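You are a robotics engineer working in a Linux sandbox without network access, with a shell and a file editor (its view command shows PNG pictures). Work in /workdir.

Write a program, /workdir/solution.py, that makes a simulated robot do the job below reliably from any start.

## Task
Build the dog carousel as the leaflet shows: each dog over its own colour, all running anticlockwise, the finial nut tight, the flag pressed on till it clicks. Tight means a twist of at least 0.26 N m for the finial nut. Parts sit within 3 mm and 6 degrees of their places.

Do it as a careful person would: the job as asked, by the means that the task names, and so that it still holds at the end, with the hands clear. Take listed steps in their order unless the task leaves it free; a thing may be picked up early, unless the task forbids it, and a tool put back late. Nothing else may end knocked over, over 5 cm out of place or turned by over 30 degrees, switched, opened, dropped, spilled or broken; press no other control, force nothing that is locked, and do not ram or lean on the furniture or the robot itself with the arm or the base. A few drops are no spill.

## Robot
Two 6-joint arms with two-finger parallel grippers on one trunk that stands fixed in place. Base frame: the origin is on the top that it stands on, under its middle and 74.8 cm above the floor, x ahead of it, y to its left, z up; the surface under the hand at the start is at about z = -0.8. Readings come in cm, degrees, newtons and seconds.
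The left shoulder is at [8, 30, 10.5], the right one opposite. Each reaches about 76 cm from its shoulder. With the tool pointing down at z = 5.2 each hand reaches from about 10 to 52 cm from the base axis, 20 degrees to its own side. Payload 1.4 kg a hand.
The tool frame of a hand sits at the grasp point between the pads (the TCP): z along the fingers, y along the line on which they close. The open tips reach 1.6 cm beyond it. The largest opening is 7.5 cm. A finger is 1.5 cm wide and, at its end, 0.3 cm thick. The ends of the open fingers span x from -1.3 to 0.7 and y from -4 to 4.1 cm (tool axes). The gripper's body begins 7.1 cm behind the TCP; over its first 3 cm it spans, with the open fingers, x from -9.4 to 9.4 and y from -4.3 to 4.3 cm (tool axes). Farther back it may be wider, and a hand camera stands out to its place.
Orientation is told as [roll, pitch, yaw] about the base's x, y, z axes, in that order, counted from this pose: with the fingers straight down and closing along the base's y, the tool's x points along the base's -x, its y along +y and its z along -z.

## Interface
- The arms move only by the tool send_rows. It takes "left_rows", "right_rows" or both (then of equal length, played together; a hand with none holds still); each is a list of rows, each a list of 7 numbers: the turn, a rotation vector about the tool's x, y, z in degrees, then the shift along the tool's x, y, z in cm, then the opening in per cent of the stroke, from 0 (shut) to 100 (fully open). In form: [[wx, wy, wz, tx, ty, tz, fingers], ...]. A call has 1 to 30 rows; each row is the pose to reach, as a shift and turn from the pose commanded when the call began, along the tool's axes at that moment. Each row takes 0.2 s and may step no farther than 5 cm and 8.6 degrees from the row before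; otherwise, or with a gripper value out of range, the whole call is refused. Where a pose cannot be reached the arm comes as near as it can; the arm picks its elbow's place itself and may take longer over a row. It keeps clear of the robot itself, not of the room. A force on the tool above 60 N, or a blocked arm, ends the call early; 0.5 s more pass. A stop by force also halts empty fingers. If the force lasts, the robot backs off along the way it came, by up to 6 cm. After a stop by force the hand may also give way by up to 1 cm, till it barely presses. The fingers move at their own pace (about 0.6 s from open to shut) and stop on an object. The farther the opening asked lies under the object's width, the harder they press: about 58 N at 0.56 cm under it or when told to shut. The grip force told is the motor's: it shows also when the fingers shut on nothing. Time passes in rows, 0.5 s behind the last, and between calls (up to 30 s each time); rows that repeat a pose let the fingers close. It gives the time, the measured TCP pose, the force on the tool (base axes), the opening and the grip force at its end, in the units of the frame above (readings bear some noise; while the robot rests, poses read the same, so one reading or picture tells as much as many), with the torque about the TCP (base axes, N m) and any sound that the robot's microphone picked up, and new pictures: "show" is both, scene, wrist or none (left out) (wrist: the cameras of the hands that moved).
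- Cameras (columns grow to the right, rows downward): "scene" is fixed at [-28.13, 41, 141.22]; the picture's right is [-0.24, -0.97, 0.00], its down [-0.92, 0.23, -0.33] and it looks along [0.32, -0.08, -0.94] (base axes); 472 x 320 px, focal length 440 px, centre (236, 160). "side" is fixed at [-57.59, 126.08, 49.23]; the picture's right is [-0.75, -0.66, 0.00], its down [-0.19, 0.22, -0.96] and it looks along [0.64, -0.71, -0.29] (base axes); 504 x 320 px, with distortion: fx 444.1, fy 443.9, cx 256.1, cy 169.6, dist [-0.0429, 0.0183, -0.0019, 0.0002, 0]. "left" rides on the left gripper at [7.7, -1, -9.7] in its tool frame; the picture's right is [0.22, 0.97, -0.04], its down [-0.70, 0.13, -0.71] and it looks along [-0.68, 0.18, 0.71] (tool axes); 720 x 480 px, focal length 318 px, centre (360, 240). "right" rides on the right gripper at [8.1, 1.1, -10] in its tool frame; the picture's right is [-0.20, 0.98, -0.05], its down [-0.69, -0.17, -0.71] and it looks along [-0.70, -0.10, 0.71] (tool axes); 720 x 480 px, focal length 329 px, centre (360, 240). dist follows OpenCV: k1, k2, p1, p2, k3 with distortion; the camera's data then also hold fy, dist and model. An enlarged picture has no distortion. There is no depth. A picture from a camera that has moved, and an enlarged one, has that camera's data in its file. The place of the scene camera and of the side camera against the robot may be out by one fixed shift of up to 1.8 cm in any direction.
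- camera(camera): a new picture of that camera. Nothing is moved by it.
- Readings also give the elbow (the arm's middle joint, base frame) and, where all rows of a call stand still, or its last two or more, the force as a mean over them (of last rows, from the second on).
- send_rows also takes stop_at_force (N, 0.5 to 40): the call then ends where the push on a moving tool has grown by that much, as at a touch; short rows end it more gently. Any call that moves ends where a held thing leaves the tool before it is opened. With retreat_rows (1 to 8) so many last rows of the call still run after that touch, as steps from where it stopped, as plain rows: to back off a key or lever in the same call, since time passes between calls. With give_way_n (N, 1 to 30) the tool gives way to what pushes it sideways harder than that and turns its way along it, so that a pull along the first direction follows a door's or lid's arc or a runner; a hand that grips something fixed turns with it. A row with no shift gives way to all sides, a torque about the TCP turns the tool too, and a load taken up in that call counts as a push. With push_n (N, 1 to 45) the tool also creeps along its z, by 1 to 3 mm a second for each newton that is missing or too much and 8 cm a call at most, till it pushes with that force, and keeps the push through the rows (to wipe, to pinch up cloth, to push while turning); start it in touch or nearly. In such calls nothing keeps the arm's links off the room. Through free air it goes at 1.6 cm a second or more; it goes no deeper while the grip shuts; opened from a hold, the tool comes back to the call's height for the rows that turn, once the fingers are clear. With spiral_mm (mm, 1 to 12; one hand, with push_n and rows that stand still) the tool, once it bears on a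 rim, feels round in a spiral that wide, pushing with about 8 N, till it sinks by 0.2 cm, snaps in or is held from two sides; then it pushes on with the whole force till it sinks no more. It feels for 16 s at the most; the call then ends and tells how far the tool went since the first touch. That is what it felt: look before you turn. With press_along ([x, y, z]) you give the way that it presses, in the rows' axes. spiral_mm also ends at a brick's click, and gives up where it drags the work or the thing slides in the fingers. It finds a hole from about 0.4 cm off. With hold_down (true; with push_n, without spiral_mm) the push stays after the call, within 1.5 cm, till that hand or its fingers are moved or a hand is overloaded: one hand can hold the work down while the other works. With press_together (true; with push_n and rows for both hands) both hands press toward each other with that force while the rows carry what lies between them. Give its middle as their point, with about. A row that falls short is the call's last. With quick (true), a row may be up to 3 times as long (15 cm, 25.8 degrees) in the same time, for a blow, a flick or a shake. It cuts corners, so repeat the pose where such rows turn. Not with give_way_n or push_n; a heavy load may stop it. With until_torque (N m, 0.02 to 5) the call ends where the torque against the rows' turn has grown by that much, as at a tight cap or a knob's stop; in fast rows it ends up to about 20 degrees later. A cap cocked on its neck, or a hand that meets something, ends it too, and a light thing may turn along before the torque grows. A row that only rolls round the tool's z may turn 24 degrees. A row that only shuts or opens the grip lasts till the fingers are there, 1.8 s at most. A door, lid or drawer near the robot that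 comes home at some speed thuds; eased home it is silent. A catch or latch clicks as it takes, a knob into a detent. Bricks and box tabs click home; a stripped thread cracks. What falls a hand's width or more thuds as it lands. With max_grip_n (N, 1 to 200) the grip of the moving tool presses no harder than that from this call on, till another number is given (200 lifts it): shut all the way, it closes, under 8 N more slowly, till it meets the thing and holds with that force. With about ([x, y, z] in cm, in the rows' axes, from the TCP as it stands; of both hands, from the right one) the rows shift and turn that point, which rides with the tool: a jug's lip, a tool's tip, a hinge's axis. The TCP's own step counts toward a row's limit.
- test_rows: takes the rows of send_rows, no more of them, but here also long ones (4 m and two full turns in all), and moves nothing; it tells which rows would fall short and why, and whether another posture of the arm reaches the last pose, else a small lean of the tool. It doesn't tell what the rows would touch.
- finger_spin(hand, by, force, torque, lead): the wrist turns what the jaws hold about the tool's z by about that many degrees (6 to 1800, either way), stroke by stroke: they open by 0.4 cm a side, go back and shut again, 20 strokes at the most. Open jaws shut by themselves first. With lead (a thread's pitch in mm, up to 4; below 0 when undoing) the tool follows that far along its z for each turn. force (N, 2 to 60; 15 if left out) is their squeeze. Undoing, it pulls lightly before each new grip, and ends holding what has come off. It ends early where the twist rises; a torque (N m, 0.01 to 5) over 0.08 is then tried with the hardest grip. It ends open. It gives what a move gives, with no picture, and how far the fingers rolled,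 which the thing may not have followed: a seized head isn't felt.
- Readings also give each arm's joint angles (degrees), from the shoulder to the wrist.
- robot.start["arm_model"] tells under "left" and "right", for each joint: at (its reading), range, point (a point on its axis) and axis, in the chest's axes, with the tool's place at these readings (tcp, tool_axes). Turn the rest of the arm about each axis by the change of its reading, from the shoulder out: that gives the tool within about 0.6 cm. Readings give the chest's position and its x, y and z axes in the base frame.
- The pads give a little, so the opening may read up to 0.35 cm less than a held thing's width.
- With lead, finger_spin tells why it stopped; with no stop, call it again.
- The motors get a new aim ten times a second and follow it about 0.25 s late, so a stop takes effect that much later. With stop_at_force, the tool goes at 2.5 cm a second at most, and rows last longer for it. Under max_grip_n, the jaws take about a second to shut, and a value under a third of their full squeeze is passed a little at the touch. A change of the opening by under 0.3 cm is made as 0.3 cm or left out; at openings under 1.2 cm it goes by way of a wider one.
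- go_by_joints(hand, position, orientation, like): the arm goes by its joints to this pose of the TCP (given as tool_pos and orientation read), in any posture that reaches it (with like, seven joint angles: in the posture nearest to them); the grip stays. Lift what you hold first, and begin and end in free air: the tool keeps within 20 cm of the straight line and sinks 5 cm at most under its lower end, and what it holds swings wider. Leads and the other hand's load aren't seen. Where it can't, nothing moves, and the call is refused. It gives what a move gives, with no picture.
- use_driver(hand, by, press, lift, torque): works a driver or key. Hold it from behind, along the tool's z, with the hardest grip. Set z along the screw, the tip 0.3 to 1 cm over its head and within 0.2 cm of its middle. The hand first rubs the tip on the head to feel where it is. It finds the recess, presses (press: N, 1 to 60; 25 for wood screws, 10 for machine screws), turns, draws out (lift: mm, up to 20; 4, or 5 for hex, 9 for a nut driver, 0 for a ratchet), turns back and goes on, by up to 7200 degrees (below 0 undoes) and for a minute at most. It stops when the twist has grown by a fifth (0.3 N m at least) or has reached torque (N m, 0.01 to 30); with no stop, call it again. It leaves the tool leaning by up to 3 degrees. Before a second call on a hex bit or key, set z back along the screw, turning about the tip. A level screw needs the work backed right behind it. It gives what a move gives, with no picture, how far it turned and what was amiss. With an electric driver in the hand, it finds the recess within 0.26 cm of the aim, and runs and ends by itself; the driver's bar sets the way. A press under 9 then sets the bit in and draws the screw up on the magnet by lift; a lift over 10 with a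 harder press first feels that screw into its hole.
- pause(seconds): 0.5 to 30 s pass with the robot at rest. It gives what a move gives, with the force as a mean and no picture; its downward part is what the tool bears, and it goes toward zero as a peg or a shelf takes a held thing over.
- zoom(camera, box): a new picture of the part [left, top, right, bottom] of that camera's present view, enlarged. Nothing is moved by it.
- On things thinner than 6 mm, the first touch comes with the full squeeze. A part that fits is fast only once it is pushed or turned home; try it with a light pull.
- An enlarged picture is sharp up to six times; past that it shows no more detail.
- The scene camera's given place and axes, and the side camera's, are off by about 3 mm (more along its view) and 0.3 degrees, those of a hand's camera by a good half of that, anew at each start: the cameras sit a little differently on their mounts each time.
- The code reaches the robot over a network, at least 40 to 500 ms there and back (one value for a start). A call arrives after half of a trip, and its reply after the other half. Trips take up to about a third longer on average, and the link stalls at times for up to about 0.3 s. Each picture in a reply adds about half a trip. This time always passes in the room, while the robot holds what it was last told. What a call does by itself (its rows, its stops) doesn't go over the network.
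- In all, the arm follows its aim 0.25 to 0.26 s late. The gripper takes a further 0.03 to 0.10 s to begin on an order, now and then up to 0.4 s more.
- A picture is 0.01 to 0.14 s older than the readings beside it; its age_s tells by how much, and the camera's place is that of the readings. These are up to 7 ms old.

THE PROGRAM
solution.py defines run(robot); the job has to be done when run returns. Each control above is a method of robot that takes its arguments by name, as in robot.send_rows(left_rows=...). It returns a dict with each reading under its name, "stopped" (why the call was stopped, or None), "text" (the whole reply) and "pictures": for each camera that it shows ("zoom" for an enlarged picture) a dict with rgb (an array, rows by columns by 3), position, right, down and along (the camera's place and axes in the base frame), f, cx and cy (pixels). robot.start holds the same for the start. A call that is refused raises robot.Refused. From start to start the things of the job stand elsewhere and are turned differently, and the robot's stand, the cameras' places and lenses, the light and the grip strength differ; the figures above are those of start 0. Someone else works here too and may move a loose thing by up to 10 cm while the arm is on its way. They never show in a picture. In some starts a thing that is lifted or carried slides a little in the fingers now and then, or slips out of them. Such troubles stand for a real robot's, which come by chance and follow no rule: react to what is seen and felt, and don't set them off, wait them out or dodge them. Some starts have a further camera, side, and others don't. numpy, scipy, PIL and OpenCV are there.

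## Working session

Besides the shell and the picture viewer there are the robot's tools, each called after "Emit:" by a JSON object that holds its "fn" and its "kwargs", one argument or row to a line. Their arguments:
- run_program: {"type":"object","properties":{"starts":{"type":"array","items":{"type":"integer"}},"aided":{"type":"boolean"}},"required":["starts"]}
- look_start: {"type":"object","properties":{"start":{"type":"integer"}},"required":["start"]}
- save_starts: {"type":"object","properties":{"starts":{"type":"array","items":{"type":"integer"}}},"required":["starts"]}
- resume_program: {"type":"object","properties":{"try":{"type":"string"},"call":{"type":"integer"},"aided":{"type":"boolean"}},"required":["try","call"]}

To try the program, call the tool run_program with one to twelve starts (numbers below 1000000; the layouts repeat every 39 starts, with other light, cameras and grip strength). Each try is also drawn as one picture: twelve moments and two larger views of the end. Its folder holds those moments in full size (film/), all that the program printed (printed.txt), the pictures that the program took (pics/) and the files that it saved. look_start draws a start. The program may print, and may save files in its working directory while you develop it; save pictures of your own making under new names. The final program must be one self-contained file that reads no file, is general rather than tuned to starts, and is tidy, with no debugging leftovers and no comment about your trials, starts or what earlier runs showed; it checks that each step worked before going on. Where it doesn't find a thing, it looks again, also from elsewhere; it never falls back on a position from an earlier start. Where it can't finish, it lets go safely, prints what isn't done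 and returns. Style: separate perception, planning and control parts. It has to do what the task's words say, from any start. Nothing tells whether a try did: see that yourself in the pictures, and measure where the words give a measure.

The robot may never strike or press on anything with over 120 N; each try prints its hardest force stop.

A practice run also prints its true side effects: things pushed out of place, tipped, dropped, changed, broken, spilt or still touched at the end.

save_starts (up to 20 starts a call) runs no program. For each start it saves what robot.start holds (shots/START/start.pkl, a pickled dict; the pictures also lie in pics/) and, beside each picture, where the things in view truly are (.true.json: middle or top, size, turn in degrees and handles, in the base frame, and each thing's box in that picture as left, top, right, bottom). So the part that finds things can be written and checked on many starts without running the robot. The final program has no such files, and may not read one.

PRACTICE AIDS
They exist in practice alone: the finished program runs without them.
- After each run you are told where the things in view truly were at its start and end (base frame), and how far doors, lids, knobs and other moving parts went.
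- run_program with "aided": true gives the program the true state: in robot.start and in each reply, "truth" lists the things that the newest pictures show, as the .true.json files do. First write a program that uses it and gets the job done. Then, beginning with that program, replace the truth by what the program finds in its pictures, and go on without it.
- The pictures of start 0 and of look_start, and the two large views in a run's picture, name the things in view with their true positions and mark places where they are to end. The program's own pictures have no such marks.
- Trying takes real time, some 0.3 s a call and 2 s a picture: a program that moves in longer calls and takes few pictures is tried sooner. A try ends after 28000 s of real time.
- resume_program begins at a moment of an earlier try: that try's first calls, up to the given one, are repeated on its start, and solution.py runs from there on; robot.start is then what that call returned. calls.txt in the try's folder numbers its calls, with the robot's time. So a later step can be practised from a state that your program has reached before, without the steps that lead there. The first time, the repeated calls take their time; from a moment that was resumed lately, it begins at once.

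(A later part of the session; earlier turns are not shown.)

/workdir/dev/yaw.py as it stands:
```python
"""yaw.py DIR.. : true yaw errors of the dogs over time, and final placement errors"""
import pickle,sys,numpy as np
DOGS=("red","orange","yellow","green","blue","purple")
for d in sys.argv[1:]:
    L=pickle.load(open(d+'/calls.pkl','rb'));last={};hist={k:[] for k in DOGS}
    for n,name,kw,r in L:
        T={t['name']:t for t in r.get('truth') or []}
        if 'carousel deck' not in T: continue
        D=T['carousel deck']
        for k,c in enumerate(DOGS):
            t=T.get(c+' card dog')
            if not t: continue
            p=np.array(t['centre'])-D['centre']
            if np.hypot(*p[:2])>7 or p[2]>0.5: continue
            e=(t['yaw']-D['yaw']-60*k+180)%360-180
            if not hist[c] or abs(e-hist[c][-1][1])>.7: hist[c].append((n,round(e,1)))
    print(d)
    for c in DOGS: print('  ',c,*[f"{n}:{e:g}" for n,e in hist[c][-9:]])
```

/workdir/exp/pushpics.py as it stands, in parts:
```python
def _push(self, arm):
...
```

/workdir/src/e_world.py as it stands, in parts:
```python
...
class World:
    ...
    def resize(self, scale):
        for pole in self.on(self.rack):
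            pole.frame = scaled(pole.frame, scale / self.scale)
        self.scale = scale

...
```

Emit:
{"fn": "run_program", "kwargs": {
  "starts": [0,2,3,4,6,7,8,10,11,12,13,14],
  "aided": true
}}

```text
start 0: the program ran to its end; ended at 2504 s after 1254 calls; force stops 0; side effects: none; picture: runs/031_start0/film.png
truly, at the start (base frame, cm): carousel deck middle [39.6, 40.5, 8.5], turned -150.0 degrees; column foot middle [20.2, 19.9, -0.3], turned -13.0 degrees; carousel column middle [4.9, 50.2, 3.8], turned -80.0 degrees; carousel ceiling middle [41.4, 16.4, 0.8], turned 115.0 degrees; striped carousel roof middle [37.2, 64.5, 1.6], turned -91.0 degrees; carousel pole middle [22.2, 62.0, 5.4], turned 103.0 degrees; red card dog middle [17.3, 32.1, 0.7], turned 112.0 degrees; carousel pole middle [21.2, 58.5, 5.4], turned 50.0 degrees; orange card dog middle [7.2, 45.3, 0.7], turned -101.0 degrees; carousel pole middle [20.2, 55.0, 5.4], turned -60.0 degrees; yellow card dog middle [21.7, 38.2, 0.7], turned -113.0 degrees; carousel pole middle [25.7, 61.0, 5.4], turned -168.0 degrees; green card dog middle [27.0, 19.1, 0.7], turned -7.0 degrees; carousel pole middle [24.7, 57.5, 5.4], turned -171.0 degrees; blue card dog middle [34.4, 29.9, 0.7], turned -5.0 degrees; carousel pole middle [23.7, 54.0, 5.4], turned 144.0 degrees
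truly, at the end (base frame, cm): carousel deck middle [39.6, 40.5, 8.5], turned -150.0 degrees; column foot middle [20.2, 19.9, -0.3], turned -13.0 degrees; carousel column middle [4.9, 50.2, 3.8], turned -80.0 degrees; carousel ceiling middle [41.4, 16.4, 0.8], turned 115.0 degrees; striped carousel roof middle [37.2, 64.5, 1.6], turned -91.0 degrees; carousel pole middle [22.2, 62.0, 5.4], turned 103.0 degrees; red card dog middle [17.3, 32.1, 0.7], turned 112.0 degrees; carousel pole middle [21.2, 58.5, 5.4], turned 50.0 degrees; orange card dog middle [7.2, 45.3, 0.7], turned -101.0 degrees; carousel pole middle [20.2, 55.0, 5.4], turned -60.0 degrees; yellow card dog middle [21.7, 38.2, 0.7], turned -113.0 degrees; carousel pole middle [25.7, 61.0, 5.4], turned -168.0 degrees; green card dog middle [27.0, 19.1, 0.7], turned -7.0 degrees; carousel pole middle [24.7, 57.5, 5.4], turned -171.0 degrees; blue card dog middle [34.4, 29.9, 0.7], turned -5.0 degrees; carousel pole middle [23.7, 54.0, 5.4], turned 144.0 degrees
Trying again: the foot is not to be found
Trying again: the foot is not to be found
Trying again: the foot is not to be found
Trying again: the foot is not to be found
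Trying again: the foot is not to be found
Trying again: the foot is not to be found
Trying again: the foot is not to be found
Trying again: the foot is not to be found
Trying again: the foot is not to be found
Trying again: the foot is not to be found
Trying again: the foot is not to be found
Trying again: the foot is not to be found
Giving up: the foot could not be mounted
Not done: mounting the foot, mounting the column, mounting the pole, mounting the pole, mounting the pole, mounting the pole, mounting the pole, mounting the pole, mounting the blue dog, mounting the green dog, mounting the yellow dog, mounting the orange dog, mounting the red dog, mounting the purple dog, mounting the ceiling, mounting the roof, mounting the nut, mounting the flag, getting the finial nut tight
calls 1254 wall 1481 cpu 106

start 2: the program ran to its end; ended at 2005 s after 1463 calls; force stops 0; side effects: none; picture: runs/031_start2/film.png
truly, at the start (base frame, cm): carousel deck middle [31.5, 4.7, 8.7], turned 96.0 degrees; column foot middle [9.4, 10.2, -0.4], turned 53.0 degrees; carousel column middle [21.4, 38.2, 3.9], turned -102.0 degrees; carousel ceiling middle [32.6, -16.2, 0.7], turned -75.0 degrees; striped carousel roof middle [42.6, 25.2, 1.6], turned -79.0 degrees; carousel pole middle [22.1, 21.7, 5.5], turned 140.0 degrees; red card dog middle [19.7, -5.4, 0.6], turned 1.0 degrees; carousel pole middle [21.5, 18.0, 5.5], turned -18.0 degrees; orange card dog middle [29.2, 24.9, 0.6], turned 129.0 degrees; carousel pole middle [20.8, 14.3, 5.5], turned -163.0 degrees; yellow card dog middle [13.5, 4.4, 0.6], turned 61.0 degrees; carousel pole middle [25.8, 21.1, 5.5], turned -177.0 degrees; green card dog middle [46.1, -6.5, 0.6], turned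 165.0 degrees; carousel pole middle [25.2, 17.4, 5.5], turned -66.0 degrees; blue card dog middle [20.4, -16.0, 0.6], turned 107.0 degrees; carousel pole middle [24.5, 13.7, 5.5], turned 118.0 degrees
truly, at the end (base frame, cm): carousel deck middle [32.3, 4.5, 8.7], turned 89.0 degrees; column foot middle [32.4, 4.5, 1.8], turned -23.0 degrees; carousel column middle [32.3, 4.5, 7.0], turned 90.0 degrees; carousel ceiling middle [32.3, 4.5, 12.2], turned -60.0 degrees; striped carousel roof middle [32.3, 4.5, 14.6], turned -125.0 degrees; carousel pole middle [29.5, 9.3, 5.6], turned -151.0 degrees; red card dog middle [38.0, 4.8, 4.3], turned 88.0 degrees; carousel pole middle [26.7, 4.3, 5.6], turned -69.0 degrees; orange card dog middle [35.1, 9.3, 4.3], turned 149.0 degrees; carousel pole middle [38.0, 4.6, 5.6], turned -155.0 degrees; yellow card dog middle [29.3, 9.3, 4.3], turned -150.0 degrees; carousel pole middle [35.2, 9.3, 5.6], turned -138.0 degrees; green card dog middle [26.7, 4.2, 4.3], turned -91.0 degrees; carousel pole middle [29.6, -0.5, 5.6], turned -88.0 degrees; carousel pole middle [35.3, -0.3, 5.6], turned 114.0 degrees; purple card dog middle [35.4, -0.2, 4.3], turned 33.0 degrees
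Trying again: the hands have no way to handle the flag
Trying again: the hands have no way to handle the flag
Trying again: the hands have no way to handle the flag
Trying again: the hands have no way to handle the flag
Trying again: the hands have no way to handle the flag
Trying again: the hands have no way to handle the flag
Trying again: the hands have no way to handle the flag
Trying again: the hands have no way to handle the flag
Trying again: the hands have no way to handle the flag
Trying again: the hands have no way to handle the flag
Trying again: the hands have no way to handle the flag
Trying again: the hands have no way to handle the flag
Giving up: the flag could not be mounted
Not done: mounting the flag
calls 1463 wall 2657 cpu 283

start 3: the program ran to its end; ended at 2087 s after 1525 calls; force stops 0; side effects: none; picture: runs/031_start3/film.png
truly, at the start (base frame, cm): carousel deck middle [40.9, 51.7, 9.0], turned -114.0 degrees; column foot middle [20.3, 54.2, 0.1], turned -52.0 degrees; carousel column middle [8.1, 60.7, 4.3], turned -130.0 degrees; carousel ceiling middle [52.1, 73.1, 1.1], turned 10.0 degrees; striped carousel roof middle [49.0, 27.4, 2.0], turned -95.0 degrees; carousel pole middle [37.5, 72.9, 5.8], turned 15.0 degrees; red card dog middle [22.3, 45.4, 1.0], turned 10.0 degrees; carousel pole middle [37.5, 69.2, 5.8], turned 158.0 degrees; orange card dog middle [28.8, 26.8, 1.0], turned 113.0 degrees; carousel pole middle [37.5, 65.5, 5.8], turned 178.0 degrees; yellow card dog middle [51.5, 44.0, 1.0], turned -63.0 degrees; carousel pole middle [41.2, 72.9, 5.8], turned 8.0 degrees; green card dog middle [40.1, 34.6, 1.0], turned 91.0 degrees; carousel pole middle [41.2, 69.2, 5.8], turned 151.0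 degrees; blue card dog middle [34.4, 31.0, 1.0], turned 101.0 degrees; carousel pole middle [41.2, 65.5, 5.8], turned -110.0 degrees
truly, at the end (base frame, cm): carousel deck middle [40.9, 51.7, 9.0], turned -116.0 degrees; column foot middle [40.9, 51.7, 2.2], turned -33.0 degrees; carousel column middle [40.9, 51.7, 7.4], turned 175.0 degrees; carousel ceiling middle [40.9, 51.7, 12.4], turned 1.0 degrees; striped carousel roof middle [40.9, 51.7, 14.8], turned -61.0 degrees; carousel pole middle [35.7, 53.9, 5.9], turned -25.0 degrees; red card dog middle [35.7, 53.8, 4.7], turned -115.0 degrees; carousel pole middle [40.4, 57.3, 5.9], turned 97.0 degrees; orange card dog middle [36.3, 48.2, 4.7], turned -56.0 degrees; carousel pole middle [45.3, 55.1, 5.9], turned 166.0 degrees; yellow card dog middle [41.6, 46.2, 4.7], turned 3.0 degrees; carousel pole middle [36.2, 48.3, 5.9], turned -2.0 degrees; green card dog middle [45.8, 49.7, 4.7], turned 65.0 degrees; carousel pole middle [41.4, 46.2, 5.9], turned 125.0 degrees; blue card dog middle [45.2, 55.2, 4.7], turned 123.0 degrees; carousel pole middle [45.7, 49.5, 5.9], turned -105.0 degrees
The carousel is built.
calls 1525 wall 2832 cpu 295

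start 4: the program ran to its end; ended at 2324 s after 1500 calls; force stops 0; side effects: none; picture: runs/031_start4/film.png
truly, at the start (base frame, cm): carousel deck middle [40.1, -4.0, 8.6], turned 104.0 degrees; column foot middle [27.1, -18.1, -0.3], turned 100.0 degrees; carousel column middle [24.8, -5.1, 3.9], turned -79.0 degrees; carousel ceiling middle [47.1, 14.7, 0.8], turned -83.0 degrees; striped carousel roof middle [43.0, -23.0, 1.6], turned -105.0 degrees; carousel pole middle [35.6, 24.0, 5.4], turned 24.0 degrees; red card dog middle [33.4, -14.0, 0.7], turned -134.0 degrees; carousel pole middle [33.4, 21.0, 5.4], turned -169.0 degrees; orange card dog middle [15.6, 11.5, 0.7], turned -26.0 degrees; carousel pole middle [31.3, 18.0, 5.4], turned -33.0 degrees; yellow card dog middle [23.5, -27.8, 0.7], turned 18.0 degrees; carousel pole middle [38.6, 21.8, 5.4], turned -19.0 degrees; green card dog middle [12.3, 2.2, 0.7], turned 85.0 degrees; carousel pole middle [36.4, 18.8, 5.4], turned 83.0 degrees; blue card dog middle [15.6, -9.9, 0.7], turned 48.0 degrees; carousel pole middle [34.2, 15.9, 5.4], turned -89.0 degrees
truly, at the end (base frame, cm): carousel deck middle [40.8, -4.6, 8.6], turned 97.0 degrees; column foot middle [40.8, -4.6, 1.8], turned 47.0 degrees; carousel column middle [40.7, -4.6, 7.0], turned -103.0 degrees; carousel ceiling middle [40.7, -4.6, 12.0], turned -103.0 degrees; striped carousel roof middle [40.7, -4.6, 14.4], turned -82.0 degrees; carousel pole middle [42.7, 0.6, 5.5], turned 22.0 degrees; red card dog middle [46.2, -3.5, 4.3], turned 97.0 degrees; carousel pole middle [38.9, -9.7, 5.5], turned -49.0 degrees; orange card dog middle [42.5, 0.7, 4.3], turned 156.0 degrees; carousel pole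 middle [35.3, -5.6, 5.5], turned -79.0 degrees; yellow card dog middle [37.1, -0.4, 4.3], turned -140.0 degrees; carousel pole middle [46.2, -3.6, 5.5], turned -81.0 degrees; green card dog middle [35.3, -5.7, 4.3], turned -83.0 degrees; carousel pole middle [44.3, -8.8, 5.5], turned 64.0 degrees; blue card dog middle [39.1, -9.8, 4.3], turned -13.0 degrees; carousel pole middle [37.2, -0.4, 5.5], turned -148.0 degrees
Trying again: the left arm was stopped
The carousel is built.
calls 1500 wall 3119 cpu 291

start 6: the program ran to its end; ended at 2068 s after 1596 calls; force stops 0; side effects: none; picture: runs/031_start6/film.png
truly, at the start (base frame, cm): carousel deck middle [31.4, 7.9, 8.8], turned 33.0 degrees; column foot middle [8.4, 10.5, -0.3], turned 79.0 degrees; carousel column middle [17.5, 14.5, 4.0], turned 129.0 degrees; carousel ceiling middle [39.1, 28.1, 0.8], turned -6.0 degrees; striped carousel roof middle [39.5, -13.6, 1.6], turned -97.0 degrees; carousel pole middle [21.3, 31.9, 5.5], turned -168.0 degrees; red card dog middle [15.6, 0.8, 0.6], turned -131.0 degrees; carousel pole middle [22.3, 28.2, 5.5], turned 143.0 degrees; orange card dog middle [44.8, -2.5, 0.6], turned -157.0 degrees; carousel pole middle [23.2, 24.5, 5.5], turned -134.0 degrees; yellow card dog middle [25.6, -10.2, 0.6], turned -170.0 degrees; carousel pole middle [25.0, 32.8, 5.5], turned -40.0 degrees; green card dog middle [29.9, 19.4, 0.6], turned 69.0 degrees; carousel pole middle [25.9, 29.2, 5.5], turned -41.0 degrees; blue card dog middle [11.5, -10.1, 0.6], turned 134.0 degrees; carousel pole middle [26.9, 25.5, 5.5], turned 137.0 degrees
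truly, at the end (base frame, cm): carousel deck middle [33.0, 8.4, 8.8], turned 50.0 degrees; carousel column middle [33.0, 8.4, 7.1], turned 77.0 degrees; carousel ceiling middle [33.0, 8.4, 12.3], turned -45.0 degrees; striped carousel roof middle [33.0, 8.4, 14.8], turned -92.0 degrees; carousel pole middle [28.6, 11.8, 5.7], turned -89.0 degrees; red card dog middle [37.5, 4.8, 4.4], turned 51.0 degrees; carousel pole middle [27.8, 6.2, 5.7], turned 74.0 degrees; orange card dog middle [38.3, 10.4, 4.4], turned 111.0 degrees; carousel pole middle [38.4, 10.3, 5.6], turned -75.0 degrees; yellow card dog middle [33.9, 14.1, 4.4], turned 170.0 degrees; carousel pole middle [34.0, 14.0, 5.6], turned -20.0 degrees; green card dog middle [28.5, 11.7, 4.4], turned -131.0 degrees; carousel pole middle [32.3, 2.8, 5.7], turned -59.0 degrees; blue card dog middle [27.9, 6.1, 4.4], turned -70.0 degrees; carousel pole middle [37.4, 4.7, 5.6], turned 149.0 degrees; purple card dog middle [32.5, 2.7, 4.4], turned -5.0 degrees
Trying again: something has been moved
The carousel is built.
calls 1596 wall 2868 cpu 281

start 7: the program ran to its end; ended at 2020 s after 1129 calls; force stops 0; side effects: carousel roof is still touched; picture: runs/031_start7/film.png
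truly, at the start (base frame, cm): carousel deck middle [26.1, 10.0, 8.5], turned 5.0 degrees; column foot middle [13.1, -2.8, -0.5], turned 8.0 degrees; carousel column middle [30.1, 39.2, 3.7], turned 73.0 degrees; carousel ceiling middle [48.0, 24.5, 0.6], turned -83.0 degrees; striped carousel roof middle [42.6, -13.7, 1.5], turned -110.0 degrees; carousel pole middle [34.0, 30.6, 5.3], turned -9.0 degrees; red card dog middle [16.4, 22.3, 0.5], turned 117.0 degrees; carousel pole middle [33.5, 26.9, 5.3], turned -90.0 degrees; orange card dog middle [22.8, -14.2, 0.5], turned -77.0 degrees; carousel pole middle [32.9, 23.2, 5.3], turned -131.0 degrees; yellow card dog middle [45.8, -1.0, 0.5], turned -169.0 degrees; carousel pole middle [37.7, 30.1, 5.3], turned -92.0 degrees; green card dog middle [29.5, -10.9, 0.5], turned -104.0 degrees; carousel pole middle [37.2, 26.3, 5.3], turned 57.0 degrees; blue card dog middle [16.0, -16.9, 0.5], turned 114.0 degrees; carousel pole middle [36.7, 22.6, 5.3], turned -152.0 degrees
truly, at the end (base frame, cm): carousel deck middle [26.5, 9.9, 8.5], turned 4.0 degrees; column foot middle [26.5, 9.9, 1.7], turned 42.0 degrees; carousel column middle [26.5, 9.9, 6.9], turned -5.0 degrees; carousel ceiling middle [26.5, 9.9, 12.0], turned -120.0 degrees; striped carousel roof middle [26.3, 9.5, 22.2], turned -57.0 degrees; carousel pole middle [27.2, 4.3, 5.4], turned -101.0 degrees; red card dog middle [27.3, 4.3, 4.2], turned 5.0 degrees; carousel pole middle [26.0, 15.5, 5.4], turned -107.0 degrees; orange card dog middle [31.7, 7.9, 4.2], turned 64.0 degrees; carousel pole middle [21.3, 12.1, 5.4], turned 18.0 degrees; yellow card dog middle [30.8, 13.4, 4.2], turned 125.0 degrees; carousel pole middle [31.7, 7.7,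 5.4], turned 161.0 degrees; green card dog middle [25.9, 15.5, 4.2], turned -177.0 degrees; carousel pole middle [30.9, 13.3, 5.4], turned 10.0 degrees; blue card dog middle [21.2, 12.0, 4.2], turned -116.0 degrees; carousel pole middle [21.9, 6.7, 5.4], turned 116.0 degrees
Trying again: something has been moved
Trying again: the purple dog is not seen over its place
Trying again: the purple dog is not seen over its place
Trying again: the purple dog is not seen over its place
Trying again: the purple dog is not seen over its place
Trying again: the purple dog is not seen over its place
Trying again: the roof is not seen over its place
Trying again: the roof is not seen over its place
Trying again: the roof is not seen over its place
Trying again: the roof is not seen over its place
Trying again: the roof is not seen over its place
Trying again: the roof is not seen over its place
calls 1129 wall 2148 cpu 247

start 8: the program ran to its end; ended at 2166 s after 1575 calls; force stops 0; side effects: none; picture: runs/031_start8/film.png
truly, at the start (base frame, cm): carousel deck middle [41.3, 21.1, 8.6], turned 1.0 degrees; column foot middle [27.3, 27.7, -0.2], turned -154.0 degrees; carousel column middle [19.1, 39.2, 3.9], turned 93.0 degrees; carousel ceiling middle [44.0, 2.0, 0.8], turned -80.0 degrees; striped carousel roof middle [45.0, 40.9, 1.7], turned -75.0 degrees; carousel pole middle [27.7, 40.7, 5.4], turned -134.0 degrees; red card dog middle [20.7, -14.5, 0.7], turned 135.0 degrees; carousel pole middle [27.2, 37.1, 5.4], turned -27.0 degrees; orange card dog middle [23.1, 16.1, 0.7], turned 11.0 degrees; carousel pole middle [26.7, 33.5, 5.4], turned 93.0 degrees; yellow card dog middle [31.0, 9.5, 0.7], turned -137.0 degrees; carousel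 pole middle [31.3, 40.3, 5.4], turned 89.0 degrees; green card dog middle [25.2, -4.9, 0.7], turned -178.0 degrees; carousel pole middle [30.8, 36.6, 5.4], turned 77.0 degrees; blue card dog middle [32.0, -2.3, 0.7], turned 154.0 degrees; carousel pole middle [30.3, 33.0, 5.4], turned -21.0 degrees
truly, at the end (base frame, cm): carousel deck middle [41.1, 21.1, 8.6], turned -1.0 degrees; column foot middle [41.1, 21.0, 1.9], turned 114.0 degrees; carousel column middle [41.1, 21.1, 7.0], turned -42.0 degrees; carousel ceiling middle [41.1, 21.1, 12.0], turned -65.0 degrees; striped carousel roof middle [41.0, 21.1, 14.3], turned -103.0 degrees; carousel pole middle [45.7, 23.8, 5.5], turned 174.0 degrees; carousel pole middle [36.4, 18.2, 5.5], turned -170.0 degrees; orange card dog middle [46.0, 18.6, 4.3], turned 58.0 degrees; carousel pole middle [36.3, 23.6, 5.5], turned 100.0 degrees; yellow card dog middle [45.6, 23.9, 4.3], turned 120.0 degrees; carousel pole middle [45.9, 18.4, 5.5], turned 65.0 degrees; green card dog middle [40.8, 26.4, 4.3], turned -178.0 degrees; carousel pole middle [41.2, 15.6, 5.5], turned -5.0 degrees; blue card dog middle [36.2, 23.5, 4.3], turned -119.0 degrees; carousel pole middle [40.9, 26.4, 5.5], turned 18.0 degrees; purple card dog middle [36.4, 18.0, 4.3], turned -60.0 degrees
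The carousel is built.
calls 1575 wall 3031 cpu 274

start 10: the program ran to its end; ended at 2034 s after 1617 calls; force stops 0; side effects: none; picture: runs/031_start10/film.png
truly, at the start (base frame, cm): carousel deck middle [32.4, 7.0, 8.2], turned 168.0 degrees; column foot middle [20.2, 2.9, -0.3], turned 36.0 degrees; carousel column middle [23.1, 29.8, 3.7], turned -150.0 degrees; carousel ceiling middle [44.9, 27.5, 0.7], turned -105.0 degrees; striped carousel roof middle [44.1, -15.4, 1.5], turned -98.0 degrees; carousel pole middle [30.4, 24.2, 5.2], turned 72.0 degrees; red card dog middle [27.5, -18.7, 0.6], turned 94.0 degrees; carousel pole middle [31.9, 21.0, 5.2], turned 15.0 degrees; orange card dog middle [31.3, -5.6, 0.6], turned 5.0 degrees; carousel pole middle [33.4, 17.8, 5.2], turned 27.0 degrees; yellow card dog middle [17.1, -7.3, 0.6], turned -73.0 degrees; carousel pole middle [33.6, 25.7, 5.2], turned 12.0 degrees; green card dog middle [10.7, -4.3, 0.6], turned 88.0 degrees; carousel pole middle [35.1, 22.5, 5.2], turned 20.0 degrees; blue card dog middle [30.4, -10.2, 0.6], turned 101.0 degrees; carousel pole middle [36.6, 19.3, 5.2], turned 79.0 degrees
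truly, at the end (base frame, cm): carousel deck middle [32.5, 6.5, 8.2], turned 162.0 degrees; column foot middle [32.4, 6.6, 1.7], turned 48.0 degrees; carousel column middle [32.4, 6.6, 6.7], turned -109.0 degrees; carousel ceiling middle [32.4, 6.6, 11.5], turned -154.0 degrees; striped carousel roof middle [32.4, 6.6, 13.8], turned -72.0 degrees; carousel pole middle [28.8, 10.3, 5.3], turned -164.0 degrees; red card dog middle [33.9, 11.7, 4.1], turned 163.0 degrees; carousel pole middle [27.4, 5.2, 5.3], turned -74.0 degrees; orange card dog middle [28.7, 10.2, 4.1], turned -136.0 degrees; carousel pole middle [37.5, 7.8, 5.3], turned 32.0 degrees; yellow card dog middle [27.5, 5.1, 4.1], turned -79.0 degrees; carousel pole middle [34.1, 11.6, 5.3], turned 30.0 degrees; green card dog middle [31.2, 1.3, 4.1], turned -15.0 degrees; carousel pole middle [31.1, 1.4, 5.3], turned -22.0 degrees; blue card dog middle [36.4, 2.8, 4.1], turned 44.0 degrees; carousel pole middle [36.3, 2.8, 5.3], turned 68.0 degrees
The carousel is built.
calls 1617 wall 2930 cpu 288

start 11: the program ran to its end; ended at 2196 s after 1558 calls; force stops 0; side effects: none; picture: runs/031_start11/film.png
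truly, at the start (base frame, cm): carousel deck middle [30.2, 6.2, 8.7], turned -72.0 degrees; column foot middle [30.6, -7.5, 0.2], turned -102.0 degrees; carousel column middle [41.7, 7.0, 4.2], turned 145.0 degrees; carousel ceiling middle [40.1, 27.5, 1.2], turned -98.0 degrees; striped carousel roof middle [44.7, -12.7, 2.0], turned -80.0 degrees; carousel pole middle [12.4, 16.6, 5.7], turned 31.0 degrees; red card dog middle [23.3, -12.4, 1.1], turned 140.0 degrees; carousel pole middle [12.4, 13.1, 5.7], turned 89.0 degrees; orange card dog middle [24.0, 21.6, 1.1], turned 61.0 degrees; carousel pole middle [12.4, 9.5, 5.7], turned 119.0 degrees; yellow card dog middle [18.9, -4.3, 1.1], turned -1.0 degrees; carousel pole middle [16.0, 16.6, 5.7], turned -92.0 degrees; green card dog middle [45.2, 11.9, 1.1], turned 30.0 degrees; carousel pole middle [16.0, 13.1, 5.7], turned -20.0 degrees; blue card dog middle [25.4, -21.8, 1.1], turned -56.0 degrees; carousel pole middle [16.0, 9.6, 5.7], turned -73.0 degrees
truly, at the end (base frame, cm): carousel deck middle [30.3, 6.2, 8.7], turned -73.0 degrees; column foot middle [30.3, 6.2, 2.2], turned -85.0 degrees; carousel column middle [30.2, 6.2, 7.2], turned 129.0 degrees; carousel ceiling middle [30.2, 6.2, 12.0], turned -142.0 degrees; striped carousel roof middle [30.2, 6.2, 14.3], turned -62.0 degrees; carousel pole middle [26.3, 9.8, 5.8], turned 34.0 degrees; red card dog middle [25.3, 4.3, 4.6], turned -75.0 degrees; carousel pole middle [25.3, 4.4, 5.8], turned 61.0 degrees; orange card dog middle [29.3, 1.0, 4.6], turned -13.0 degrees; carousel pole middle [29.2, 1.0, 5.8], turned 135.0 degrees; yellow card dog middle [34.4, 2.8, 4.6], turned 46.0 degrees; carousel pole middle [31.2, 11.5, 5.8], turned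 -32.0 degrees; green card dog middle [35.2, 8.0, 4.6], turned 106.0 degrees; carousel pole middle [35.3, 7.9, 5.8], turned -3.0 degrees; blue card dog middle [31.1, 11.5, 4.6], turned 167.0 degrees; carousel pole middle [34.3, 2.7, 5.8], turned -56.0 degrees
The carousel is built.
calls 1558 wall 2807 cpu 287

start 12: the program ran to its end; ended at 2495 s after 1486 calls; force stops 0; side effects: none; picture: runs/031_start12/film.png
truly, at the start (base frame, cm): carousel deck middle [37.8, 0.2, 8.9], turned -91.0 degrees; column foot middle [27.1, 26.0, 0.4], turned -62.0 degrees; carousel column middle [35.3, 31.9, 4.4], turned 78.0 degrees; carousel ceiling middle [46.1, -17.4, 1.5], turned -87.0 degrees; striped carousel roof middle [46.2, 21.2, 2.3], turned -87.0 degrees; carousel pole middle [18.7, 18.5, 5.9], turned -112.0 degrees; red card dog middle [27.8, -22.1, 1.4], turned 55.0 degrees; carousel pole middle [19.1, 15.0, 5.9], turned 0.0 degrees; orange card dog middle [30.9, -18.1, 1.4], turned -23.0 degrees; carousel pole middle [19.5, 11.5, 5.9], turned -161.0 degrees; yellow card dog middle [28.4, 16.8, 1.4], turned -63.0 degrees; carousel pole middle [22.2, 18.9, 5.9], turned -87.0 degrees; green card dog middle [48.6, 6.2, 1.4], turned 171.0 degrees; carousel pole middle [22.6, 15.4, 5.9], turned 114.0 degrees; blue card dog middle [9.8, -6.2, 1.4], turned 170.0 degrees; carousel pole middle [23.0, 11.9, 5.9], turned -120.0 degrees
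truly, at the end (base frame, cm): carousel deck middle [16.6, 4.9, 8.9], turned 121.0 degrees; column foot middle [16.6, 4.9, 2.5], turned -150.0 degrees; carousel column middle [16.6, 4.9, 7.4], turned -116.0 degrees; carousel ceiling middle [16.6, 4.9, 12.2], turned 169.0 degrees; striped carousel roof middle [16.6, 4.9, 14.5], turned 93.0 degrees; carousel pole middle [16.4, 10.4, 6.0], turned 34.0 degrees; red card dog middle [21.1, 7.9, 4.8], turned 123.0 degrees; carousel pole middle [11.9, 7.4, 6.0], turned 175.0 degrees; orange card dog middle [16.3, 10.4, 4.8], turned -179.0 degrees; carousel pole middle [12.2, 2.2, 6.0], turned -14.0 degrees; yellow card dog middle [11.8, 7.3, 4.8], turned -120.0 degrees; carousel pole middle [21.2, 7.8, 6.0], turned -3.0 degrees; green card dog middle [12.3, 2.1, 4.8], turned -57.0 degrees; carousel pole middle [21.3, 2.6, 6.0], turned 80.0 degrees; blue card dog middle [17.0, -0.3, 4.8], turned 2.0 degrees; carousel pole middle [16.8, -0.2, 6.0], turned 116.0 degrees
Trying again: the right arm was stopped: out of reach
Trying again: the right arm was stopped: out of reach
Trying again: the right arm was stopped: out of reach
Trying again: the right arm was stopped: out of reach
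Trying again: something has been moved
                                                   ~~~~~^^^^^^^^^^^^^^^^^^^^^^^^^^^^
  File "solution.py", line 73, in place
    return np.asarray(points, float) @ frame[:3, :3].T + frame[:3, 3]
           ~~~~~~~~~~~~~~~~~~~~~~~~~~^~~~~~~~~~~~~~~~~
ValueError: matmul: Input operand 1 has a mismatch in its core dimension 0, with gufunc signature (n?,k),(k,m?)->(n?,m?) (size 3 is different from 0)

calls 1483 wall 3448 cpu 309

start 13: the program ran to its end; ended at 1862 s after 1143 calls; force stops 0; side effects: none; picture: runs/031_start13/film.png
truly, at the start (base frame, cm): carousel deck middle [37.5, 47.5, 9.1], turned -93.0 degrees; column foot middle [27.9, 26.9, -0.1], turned -148.0 degrees; carousel column middle [19.2, 81.0, 4.2], turned 129.0 degrees; carousel ceiling middle [38.4, 68.7, 1.0], turned 62.0 degrees; striped carousel roof middle [43.7, 30.3, 1.9], turned -85.0 degrees; carousel pole middle [22.2, 65.4, 5.8], turned 28.0 degrees; red card dog middle [21.0, 26.3, 0.9], turned -22.0 degrees; carousel pole middle [21.4, 61.6, 5.8], turned -168.0 degrees; orange card dog middle [18.4, 20.4, 0.9], turned -124.0 degrees; carousel pole middle [20.7, 57.9, 5.8], turned 145.0 degrees; yellow card dog middle [50.1, 50.4, 0.9], turned -37.0 degrees; carousel pole middle [25.9, 64.7, 5.8], turned -150.0 degrees; green card dog middle [12.4, 63.4, 0.9], turned -158.0 degrees; carousel pole middle [25.2, 60.9, 5.8], turned 131.0 degrees; blue card dog middle [47.8, 44.3, 0.9], turned -120.0 degrees; carousel pole middle [24.5, 57.2, 5.8], turned -46.0 degrees
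truly, at the end (base frame, cm): carousel deck middle [37.5, 47.5, 9.1], turned -93.0 degrees; column foot middle [37.5, 47.5, 2.1], turned 179.0 degrees; carousel column middle [37.5, 47.5, 7.4], turned 82.0 degrees; carousel ceiling middle [37.5, 47.5, 12.7], turned 28.0 degrees; striped carousel roof middle [37.5, 47.5, 15.1], turned -56.0 degrees; carousel pole middle [34.9, 52.6, 5.9], turned 34.0 degrees; red card dog middle [31.8, 47.6, 4.7], turned -92.0 degrees; carousel pole middle [34.4, 42.6, 5.9], turned -24.0 degrees; orange card dog middle [34.6, 42.6, 4.7], turned -33.0 degrees; carousel pole middle [43.3, 47.5, 5.9], turned 92.0 degrees; yellow card dog middle [40.5, 42.6, 4.7], turned 27.0 degrees; carousel pole middle [40.3, 42.5, 5.9], turned 128.0 degrees; green card dog middle [43.3, 47.6, 4.7], turned 85.0 degrees; carousel pole middle [31.7, 47.7, 5.9], turned -71.0 degrees; blue card dog middle [40.4, 52.3, 4.7], turned 147.0 degrees; carousel pole middle [40.6, 52.3, 5.9], turned -67.0 degrees
Trying again: the left arm was stopped
Trying again: the left arm was stopped
Trying again: the left arm was stopped
Trying again: the left arm was stopped
Trying again: the left arm was stopped
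Trying again: the left arm was stopped
Trying again: the left arm was stopped
Trying again: the left arm was stopped
Trying again: the left arm was stopped
Trying again: the left arm was stopped
Trying again: the left arm was stopped
Trying again: the left arm was stopped
Giving up: the nut could not be mounted
Not done: mounting the nut, mounting the flag, getting the finial nut tight
calls 1143 wall 1866 cpu 191

start 14: the program ran to its end; ended at 2320 s after 1641 calls; force stops 0; side effects: none; picture: runs/031_start14/film.png
truly, at the start (base frame, cm): carousel deck middle [33.6, 2.9, 8.7], turned -80.0 degrees; column foot middle [14.6, -12.9, -0.2], turned 96.0 degrees; carousel column middle [37.3, 34.8, 3.9], turned 98.0 degrees; carousel ceiling middle [45.3, -16.7, 0.8], turned -90.0 degrees; striped carousel roof middle [43.6, 26.5, 1.7], turned -104.0 degrees; carousel pole middle [20.6, 29.1, 5.5], turned 31.0 degrees; red card dog middle [26.8, -13.7, 0.7], turned -145.0 degrees; carousel pole middle [20.7, 25.4, 5.5], turned 8.0 degrees; orange card dog middle [31.8, 19.7, 0.7], turned -173.0 degrees; carousel pole middle [20.7, 21.7, 5.5], turned 169.0 degrees; yellow card dog middle [27.2, -22.0, 0.7], turned -77.0 degrees; carousel pole middle [24.3, 29.1, 5.5], turned -28.0 degrees; green card dog middle [50.0, 9.4, 0.7], turned -71.0 degrees; carousel pole middle [24.4, 25.4, 5.5], turned 56.0 degrees; blue card dog middle [21.6, 4.5, 0.7], turned 17.0 degrees; carousel pole middle [24.4, 21.8, 5.5], turned -8.0 degrees
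truly, at the end (base frame, cm): carousel deck middle [33.7, 3.9, 8.7], turned -78.0 degrees; column foot middle [33.7, 3.9, 1.9], turned 137.0 degrees; carousel column middle [33.7, 3.9, 7.0], turned 77.0 degrees; carousel ceiling middle [33.7, 3.9, 12.1], turned -49.0 degrees; striped carousel roof middle [33.7, 3.9, 14.5], turned -153.0 degrees; carousel pole middle [30.0, 8.0, 5.6], turned 79.0 degrees; red card dog middle [28.3, 2.6, 4.4], turned -78.0 degrees; carousel pole middle [28.2, 2.8, 5.6], turned -46.0 degrees; orange card dog middle [32.3, -1.3, 4.4], turned -1.0 degrees; carousel pole middle [39.0, 5.3, 5.6], turned -150.0 degrees; yellow card dog middle [37.7, 0.1, 4.4], turned 37.0 degrees; carousel pole middle [35.2, 9.2, 5.6], turned -19.0 degrees; carousel pole middle [32.2, -1.4, 5.6], turned -74.0 degrees; blue card dog middle [35.1, 9.2, 4.4], turned 175.0 degrees; carousel pole middle [37.6, 0.0, 5.6], turned -52.0 degrees; purple card dog middle [29.9, 7.9, 4.4], turned -138.0 degrees
Trying again: something has been moved
The carousel is built.
calls 1641 wall 3282 cpu 331
```

```bash
cd /workdir && export OMP_NUM_THREADS=1 && sed -i 's/>.7: hist/>1.7: hist/' dev/yaw.py && python3 dev/yaw.py runs/031_start{2,3,4,6,7,8,10,11,12,13,14} | tr -d '\n' | sed -E 's/runs\/031_/\n/g; s/   (.)[a-z]* /| \1 /g'; echo; for s in 4 14 6; do dev/lg runs/031_start$s 'ADVANCE' | awk '$1>500{printf "%s:%s ",$1,$4}'; echo; done; dev/lg runs/031_start0 'find|layout|foot' 220 | head -8
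```

```text
start2| r 785:0 1180:-2| o 730:0| y 670:0 1127:2| g 613:0| b 558:0   purple
start3| r 844:1| o 785:0| y 707:0| g 630:0| b 578:0 1304:-2   purple
start4| r 763:0| o 713:-1| y 666:0 1224:2| g 598:0| b 543:0 550:8 1073:10   purple
start6| r 909:0| o 828:1| y 765:0| g 714:-1| b 636:0   purple
start7| r 862:1| o 779:0| y 718:1| g 651:1 661:-1| b 598:0   purple
start8| r 841:0 1460:2| o 755:0| y 699:0| g 634:0 1311:2 1460:4| b 565:0 1320:2   purple
start10| r 856:1| o 794:0 1179:-2 1223:0 1602:2| y 729:-1 1299:-3 1397:-1| g 665:0 1189:2 1330:4| b 614:0 1288:2   purple
start11| r 867:-1| o 812:0| y 747:0| g 692:-1| b 634:0   purple
start12| r 822:1| o 746:0| y 690:0| g 604:0 1468:2| b 531:0 1468:2   purple
start13| r 777:1| o 728:0| y 673:0| g 624:-1| b 569:0   purple
start14| r 891:0| o 819:0 829:16| y 733:0 829:-2 1167:-4| g 680:0 1158:2 1371:4 1508:6| b 598:-1 605:3 829:14   purple
553:blue 553:green 602:green 602:yellow 623:yellow 675:yellow 675:orange 720:orange 720:red 768:red 768:purple 796:purple 850:purple 850:ceiling 910:ceiling 910:roof 975:roof 975:nut 991:nut 1046:nut 1381:flag 1432:flag 
529:pole 529:blue 557:blue 608:blue 608:green 637:green 689:green 689:yellow 741:yellow 741:orange 767:orange 828:orange 828:red 835:red 854:red 894:red 894:purple 954:purple 954:ceiling 1023:ceiling 1023:roof 1083:roof 1083:nut 1129:nut 1530:flag 1581:flag 
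530:pole 530:pole 587:pole 587:blue 649:blue 649:green 676:green 722:green 722:yellow 774:yellow 774:orange 838:orange 838:red 870:red 916:red 916:purple 975:purple 975:ceiling 1048:ceiling 1048:roof 1109:roof 1109:nut 1164:nut 1456:flag 1537:flag 
28 find rack [21.49 59.33 .4]y74 foot None column [3.91 51.7 .4]y0 blue [33.12 31.48 .4]y-5 green None yellow [20.72 39.92 .4]y-113 orange [6.15 46.98 .4]y-101 red None purple None ceiling [40.22 18. .4]y0 roof [36.11 66
28 layout True scale .959 missing ['foot', 'green', 'red', 'purple'] deck [38.53 42.06 .4]y120
76 == ADVANCE foot 
88 find foot None green None red None purple None
100 find foot None green None red None purple None
103 find foot None green None red [16.42 33.28 .4]y112 purple [22.96 31.02 .4]y-73
118 find foot None green [1.35 56.24 .4]y-48
124 find foot None green None
```

```bash
cd /workdir && export OMP_NUM_THREADS=1 && python3 - <<'E'
import cv2,glob,numpy as np
fs=sorted(glob.glob('runs/031_*/o*_push.jpg'));print(fs)
im=[cv2.imread(f)[:240] for f in fs]
cv2.imwrite('v/a.png',cv2.resize(np.vstack(im),None,fx=.85,fy=.85,interpolation=cv2.INTER_AREA))
E
for s in 10 11 14 3 4 6 8; do n=$(dev/lg runs/031_start$s 'plan flag' | tail -1); echo "$s $n" | sed -E 's/plan flag \[[^]]*\]//'; dev/lg runs/031_start$s 'press|snap|lower' | awk -v n=${n%% *} '$1>n' | sed -E 's/.*lower.*short ([^ ]+).*/short\1/; s/.*snap.*/SNAP/; s/.*press ([0-9]+) .*err\[[^ ]+ [^ ]+ [^ ]+ ([^]]+)\].*/\1:\2/' | tr '\n' ' '; echo; done
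```

```text
['runs/031_start10/o1610_push.jpg', 'runs/031_start11/o1550_push.jpg', 'runs/031_start14/o1633_push.jpg', 'runs/031_start3/o1517_push.jpg', 'runs/031_start4/o1491_push.jpg', 'runs/031_start6/o1588_push.jpg', 'runs/031_start8/o1567_push.jpg']
10 1549 y136t0.5 left w0.6 lean28 q[42. 2. 83. 66. 90. .] drop0.0 c0.4 
short.07 3:-.01 6:-.06 9:-.11 12:-.22 15:-.29 18:-.34 21:-.53 24:-.66 27:-.99 30:-1.02 33:-1.09 SNAP 36:-1.17 39:-1.21 42:-1.25 0:1.11 
11 1502 y34t0.3 right w0.6 lean40 q[58. 11. 77. 53. 97. 5.] drop0.0 c1.0 
short.24 3:-.05 SNAP 6:-.21 9:-.3 12:-.41 15:-.5 18:-.65 21:-.79 24:-1.06 27:-1.33 30:-1.4 33:-1.48 36:.34 0:-.5 
14 1581 y136t0.3 left w0.6 lean34 q[43. 3. 83. 59. 89. -.] drop0.0 c0.6 
short.23 3:-.03 6:-.14 9:-.23 12:-.31 15:-.41 18:-.52 21:-.74 24:-1.07 27:-1.23 SNAP 30:-1.31 33:-1.32 36:-1.42 39:-1.43 42:.06 0:-.33 
3 1466 y100 left w0.6 lean40 q[-24. 10. 77. 60. 112. 23.] drop0.0 c1.4 
short.24 3:-.03 6:-.12 9:-.19 12:-.3 15:-.39 18:-.53 21:-1.03 24:-1.15 27:-1.22 30:-1.27 33:-1.33 36:-1.37 SNAP 39:.02 0:-.15 
4 1432 y16t0.6 right w0.6 lean34 q[37. 15. 68. 62. 94. 6.] drop0.0 c0.9 
short.09 3:-.03 6:-.11 9:-.2 12:-.3 15:-.42 18:-.57 21:-.73 SNAP 24:-1.24 27:-1.27 30:-1.34 33:-1.4 36:-1.45 39:-1.5 42:-.02 0:-.11 
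6 1537 y109t0.3 right w0.6 lean40 q[55. 16. 68. 51. 83. -7.] drop0.0 c1.0 
short.21 3:-.04 6:-.18 9:-.31 12:-.4 SNAP 15:-.6 18:-.72 21:-1.01 24:-1.22 27:-1.57 30:-1.64 33:-1.75 36:.2 0:-.48 
8 1516 y63 left w0.6 lean40 q[22. -. 89. 60. 114. 33.] drop0.0 c1.2 
short.25 3:-.04 6:-.1 9:-.2 12:-.26 15:-.37 18:-.45 21:-.73 24:-1.02 27:-1.1 30:-1.11 33:-1.16 36:-1.24 39:-1.31 SNAP 42:.01 0:-.19 Traceback (most recent call last):
  File "<stdin>", line 4, in <module>
    return _nx.concatenate(arrs, 0, dtype=dtype, casting=casting)
           ~~~~~~~~~~~~~~~^^^^^^^^^^^^^^^^^^^^^^^^^^^^^^^^^^^^^^^
ValueError: all the input array dimensions except for the concatenation axis must match exactly, but along dimension 1, the array at index 0 has size 1440 and the array at index 1 has size 1200
```

View /workdir/v/a.png

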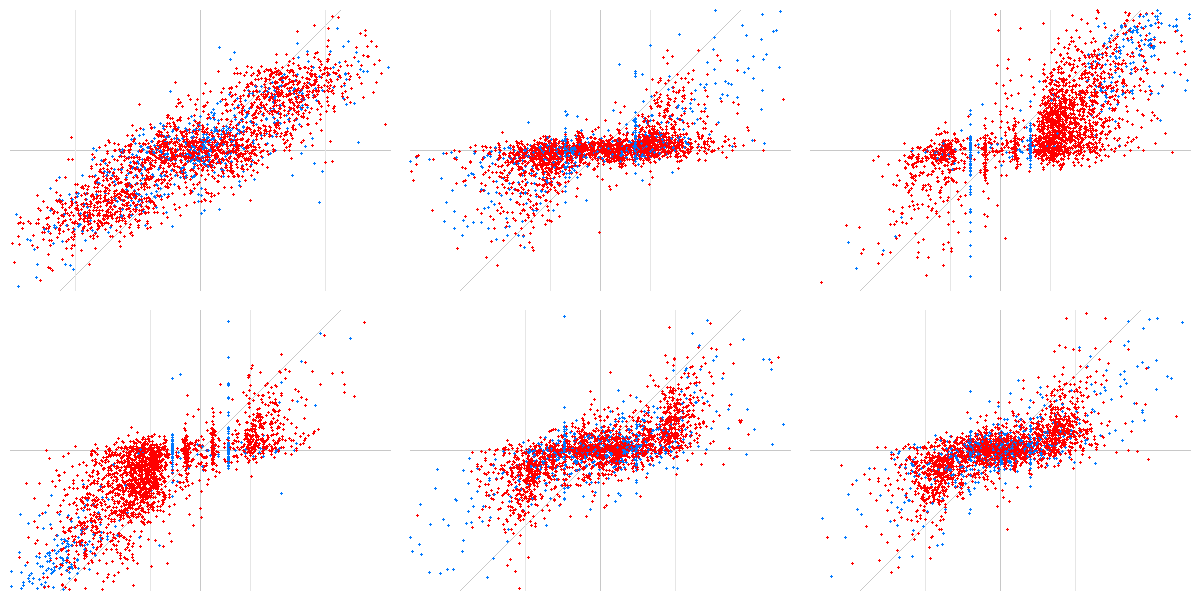

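```bash
cd /workdir && export OMP_NUM_THREADS=1 && python3 - <<'E'
import cv2,glob,numpy as np
im=[cv2.imread(glob.glob(f'runs/031_start{k}/o*_push.jpg')[0])[:h,:1200] for k,h in ((8,480),(11,240),(10,240))]
cv2.imwrite('v/a.png',np.vstack(im))
E
```

```text
(no output)
```

View /workdir/v/a.png

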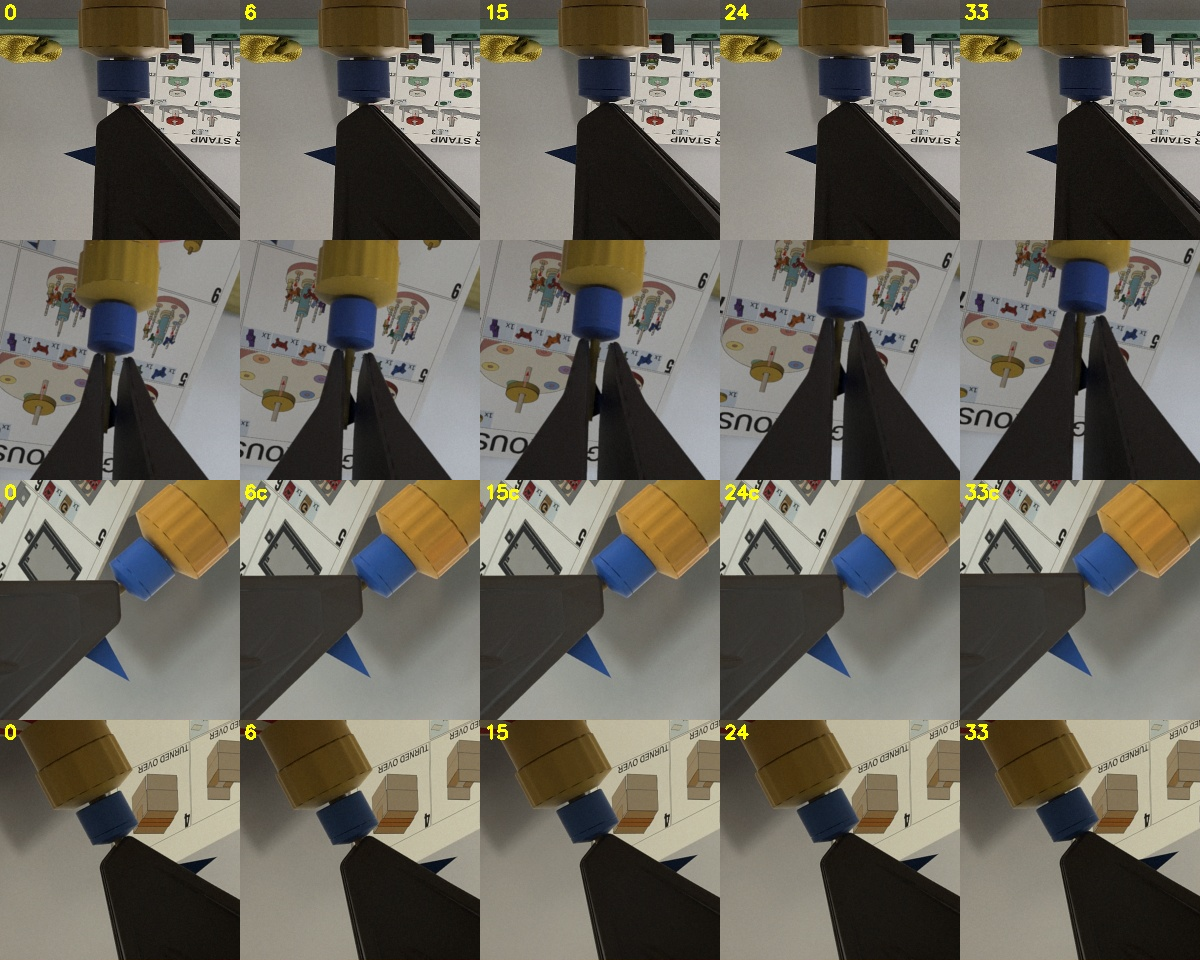

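```bash
cd /workdir && export OMP_NUM_THREADS=1 && for s in 11 8 6; do dev/lg runs/031_start$s . 200 | tail -5 | head -3; done; echo; dev/lg runs/031_start13 . 200 | grep -B9 -m2 TROUBLE | cut -c1-200; echo; dev/lg runs/031_start4 . 200 | grep -B5 -m1 TROUBLE;  echo; dev/lg runs/031_start2 . 200 | grep -B3 -m1 TROUBLE
```

```text
1556 > go_by_joints stops so far: 1
1556 !! TROUBLE the right arm was stopped: held up
1557 > send_rows stops so far: 1
1572 !! TROUBLE the left arm was stopped: held up
1573 > send_rows stops so far: 1
1574 > send_rows stops so far: 1
1594 > go_by_joints stops so far: 1
1594 !! TROUBLE the right arm was stopped: held up
1595 > send_rows stops so far: 1

984 lower 9 calls, short .23 F[3. 1.8 2.3]
988 _refit deck .68 n1536 g1 p2 d[. . -.1 .07 -.03 .] hand[-.23 .09 .2]
988 inspect roof .85 n284 g1 p2 d[-.17 .17 -. . .01 -.05] seat[-150.27 -.05]
988 == ADVANCE roof deck
988 == ADVANCE nut 
988 plan nut [13.35 39.7 .4]y0 left w2.8 lean28 q[-30. -26. 151. 64. 113. 105.] drop0.0 c3.0 
993 _refit nut .93 n71 g1 p1 d[. . . -.27 .1 .] hand[.07 -.03 -.17]
997 _refit nut .93 n85 g1 p1 d[. . . -.06 .15 .] hand[.02 -.04 -.06]
998 > send_rows left hand out of reach, approached as far as the arm can: row 2 (row 2: the arm would meet the robot's body; short by .4 cm and .0 degrees)
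999 !! TROUBLE the left arm was stopped
1001 == ADVANCE nut 
1001 plan nut [13.02 39.95 .4]y0 left w2.8 lean28 q[-32. -27. 151. 64. 114. 103.] drop0.0 c3.5 
1006 _refit nut .94 n70 g1 p1 d[. . . .02 -.12 .] hand[-.01 .03 -.21]
1009 _refit nut .95 n85 g1 p1 d[. . . -.08 .17 .] hand[.02 -.04 -.05]
1010 > send_rows left hand out of reach, approached as far as the arm can: row 2 (row 2: the arm would meet the robot's body; short by .6 cm and .0 degrees)
1011 !! TROUBLE the left arm was stopped

975 == ADVANCE nut 
975 plan nut [15.89 -24.36 .4]y0 left w2.7 lean40 q[74. 47. 69. 31. 64. -37.] drop0.0 c2.6 
981 _refit nut .93 n68 g1 p1 d[. . . -.07 -.39 .] hand[.02 .1 -.83]
986 _refit nut .85 n73 g1 p1 d[. . . -.07 -.07 .] hand[.02 .02 -.84]
988 > send_rows left hand out of reach, approached as far as the arm can: row 1 (row 1: the arm would meet the other arm; short by .6 cm and 1.0 degrees)
989 !! TROUBLE the left arm was stopped

1368 inspect nut .85 n144 g1 p2 d[-.04 -.04 -. -.01 -. -.02] seat[-120.04 .05]
1368 == ADVANCE flag 
1368 plan flag [15.91 30.88 1.22]y-174t90.0 None
1368 !! TROUBLE the hands have no way to handle the flag
```

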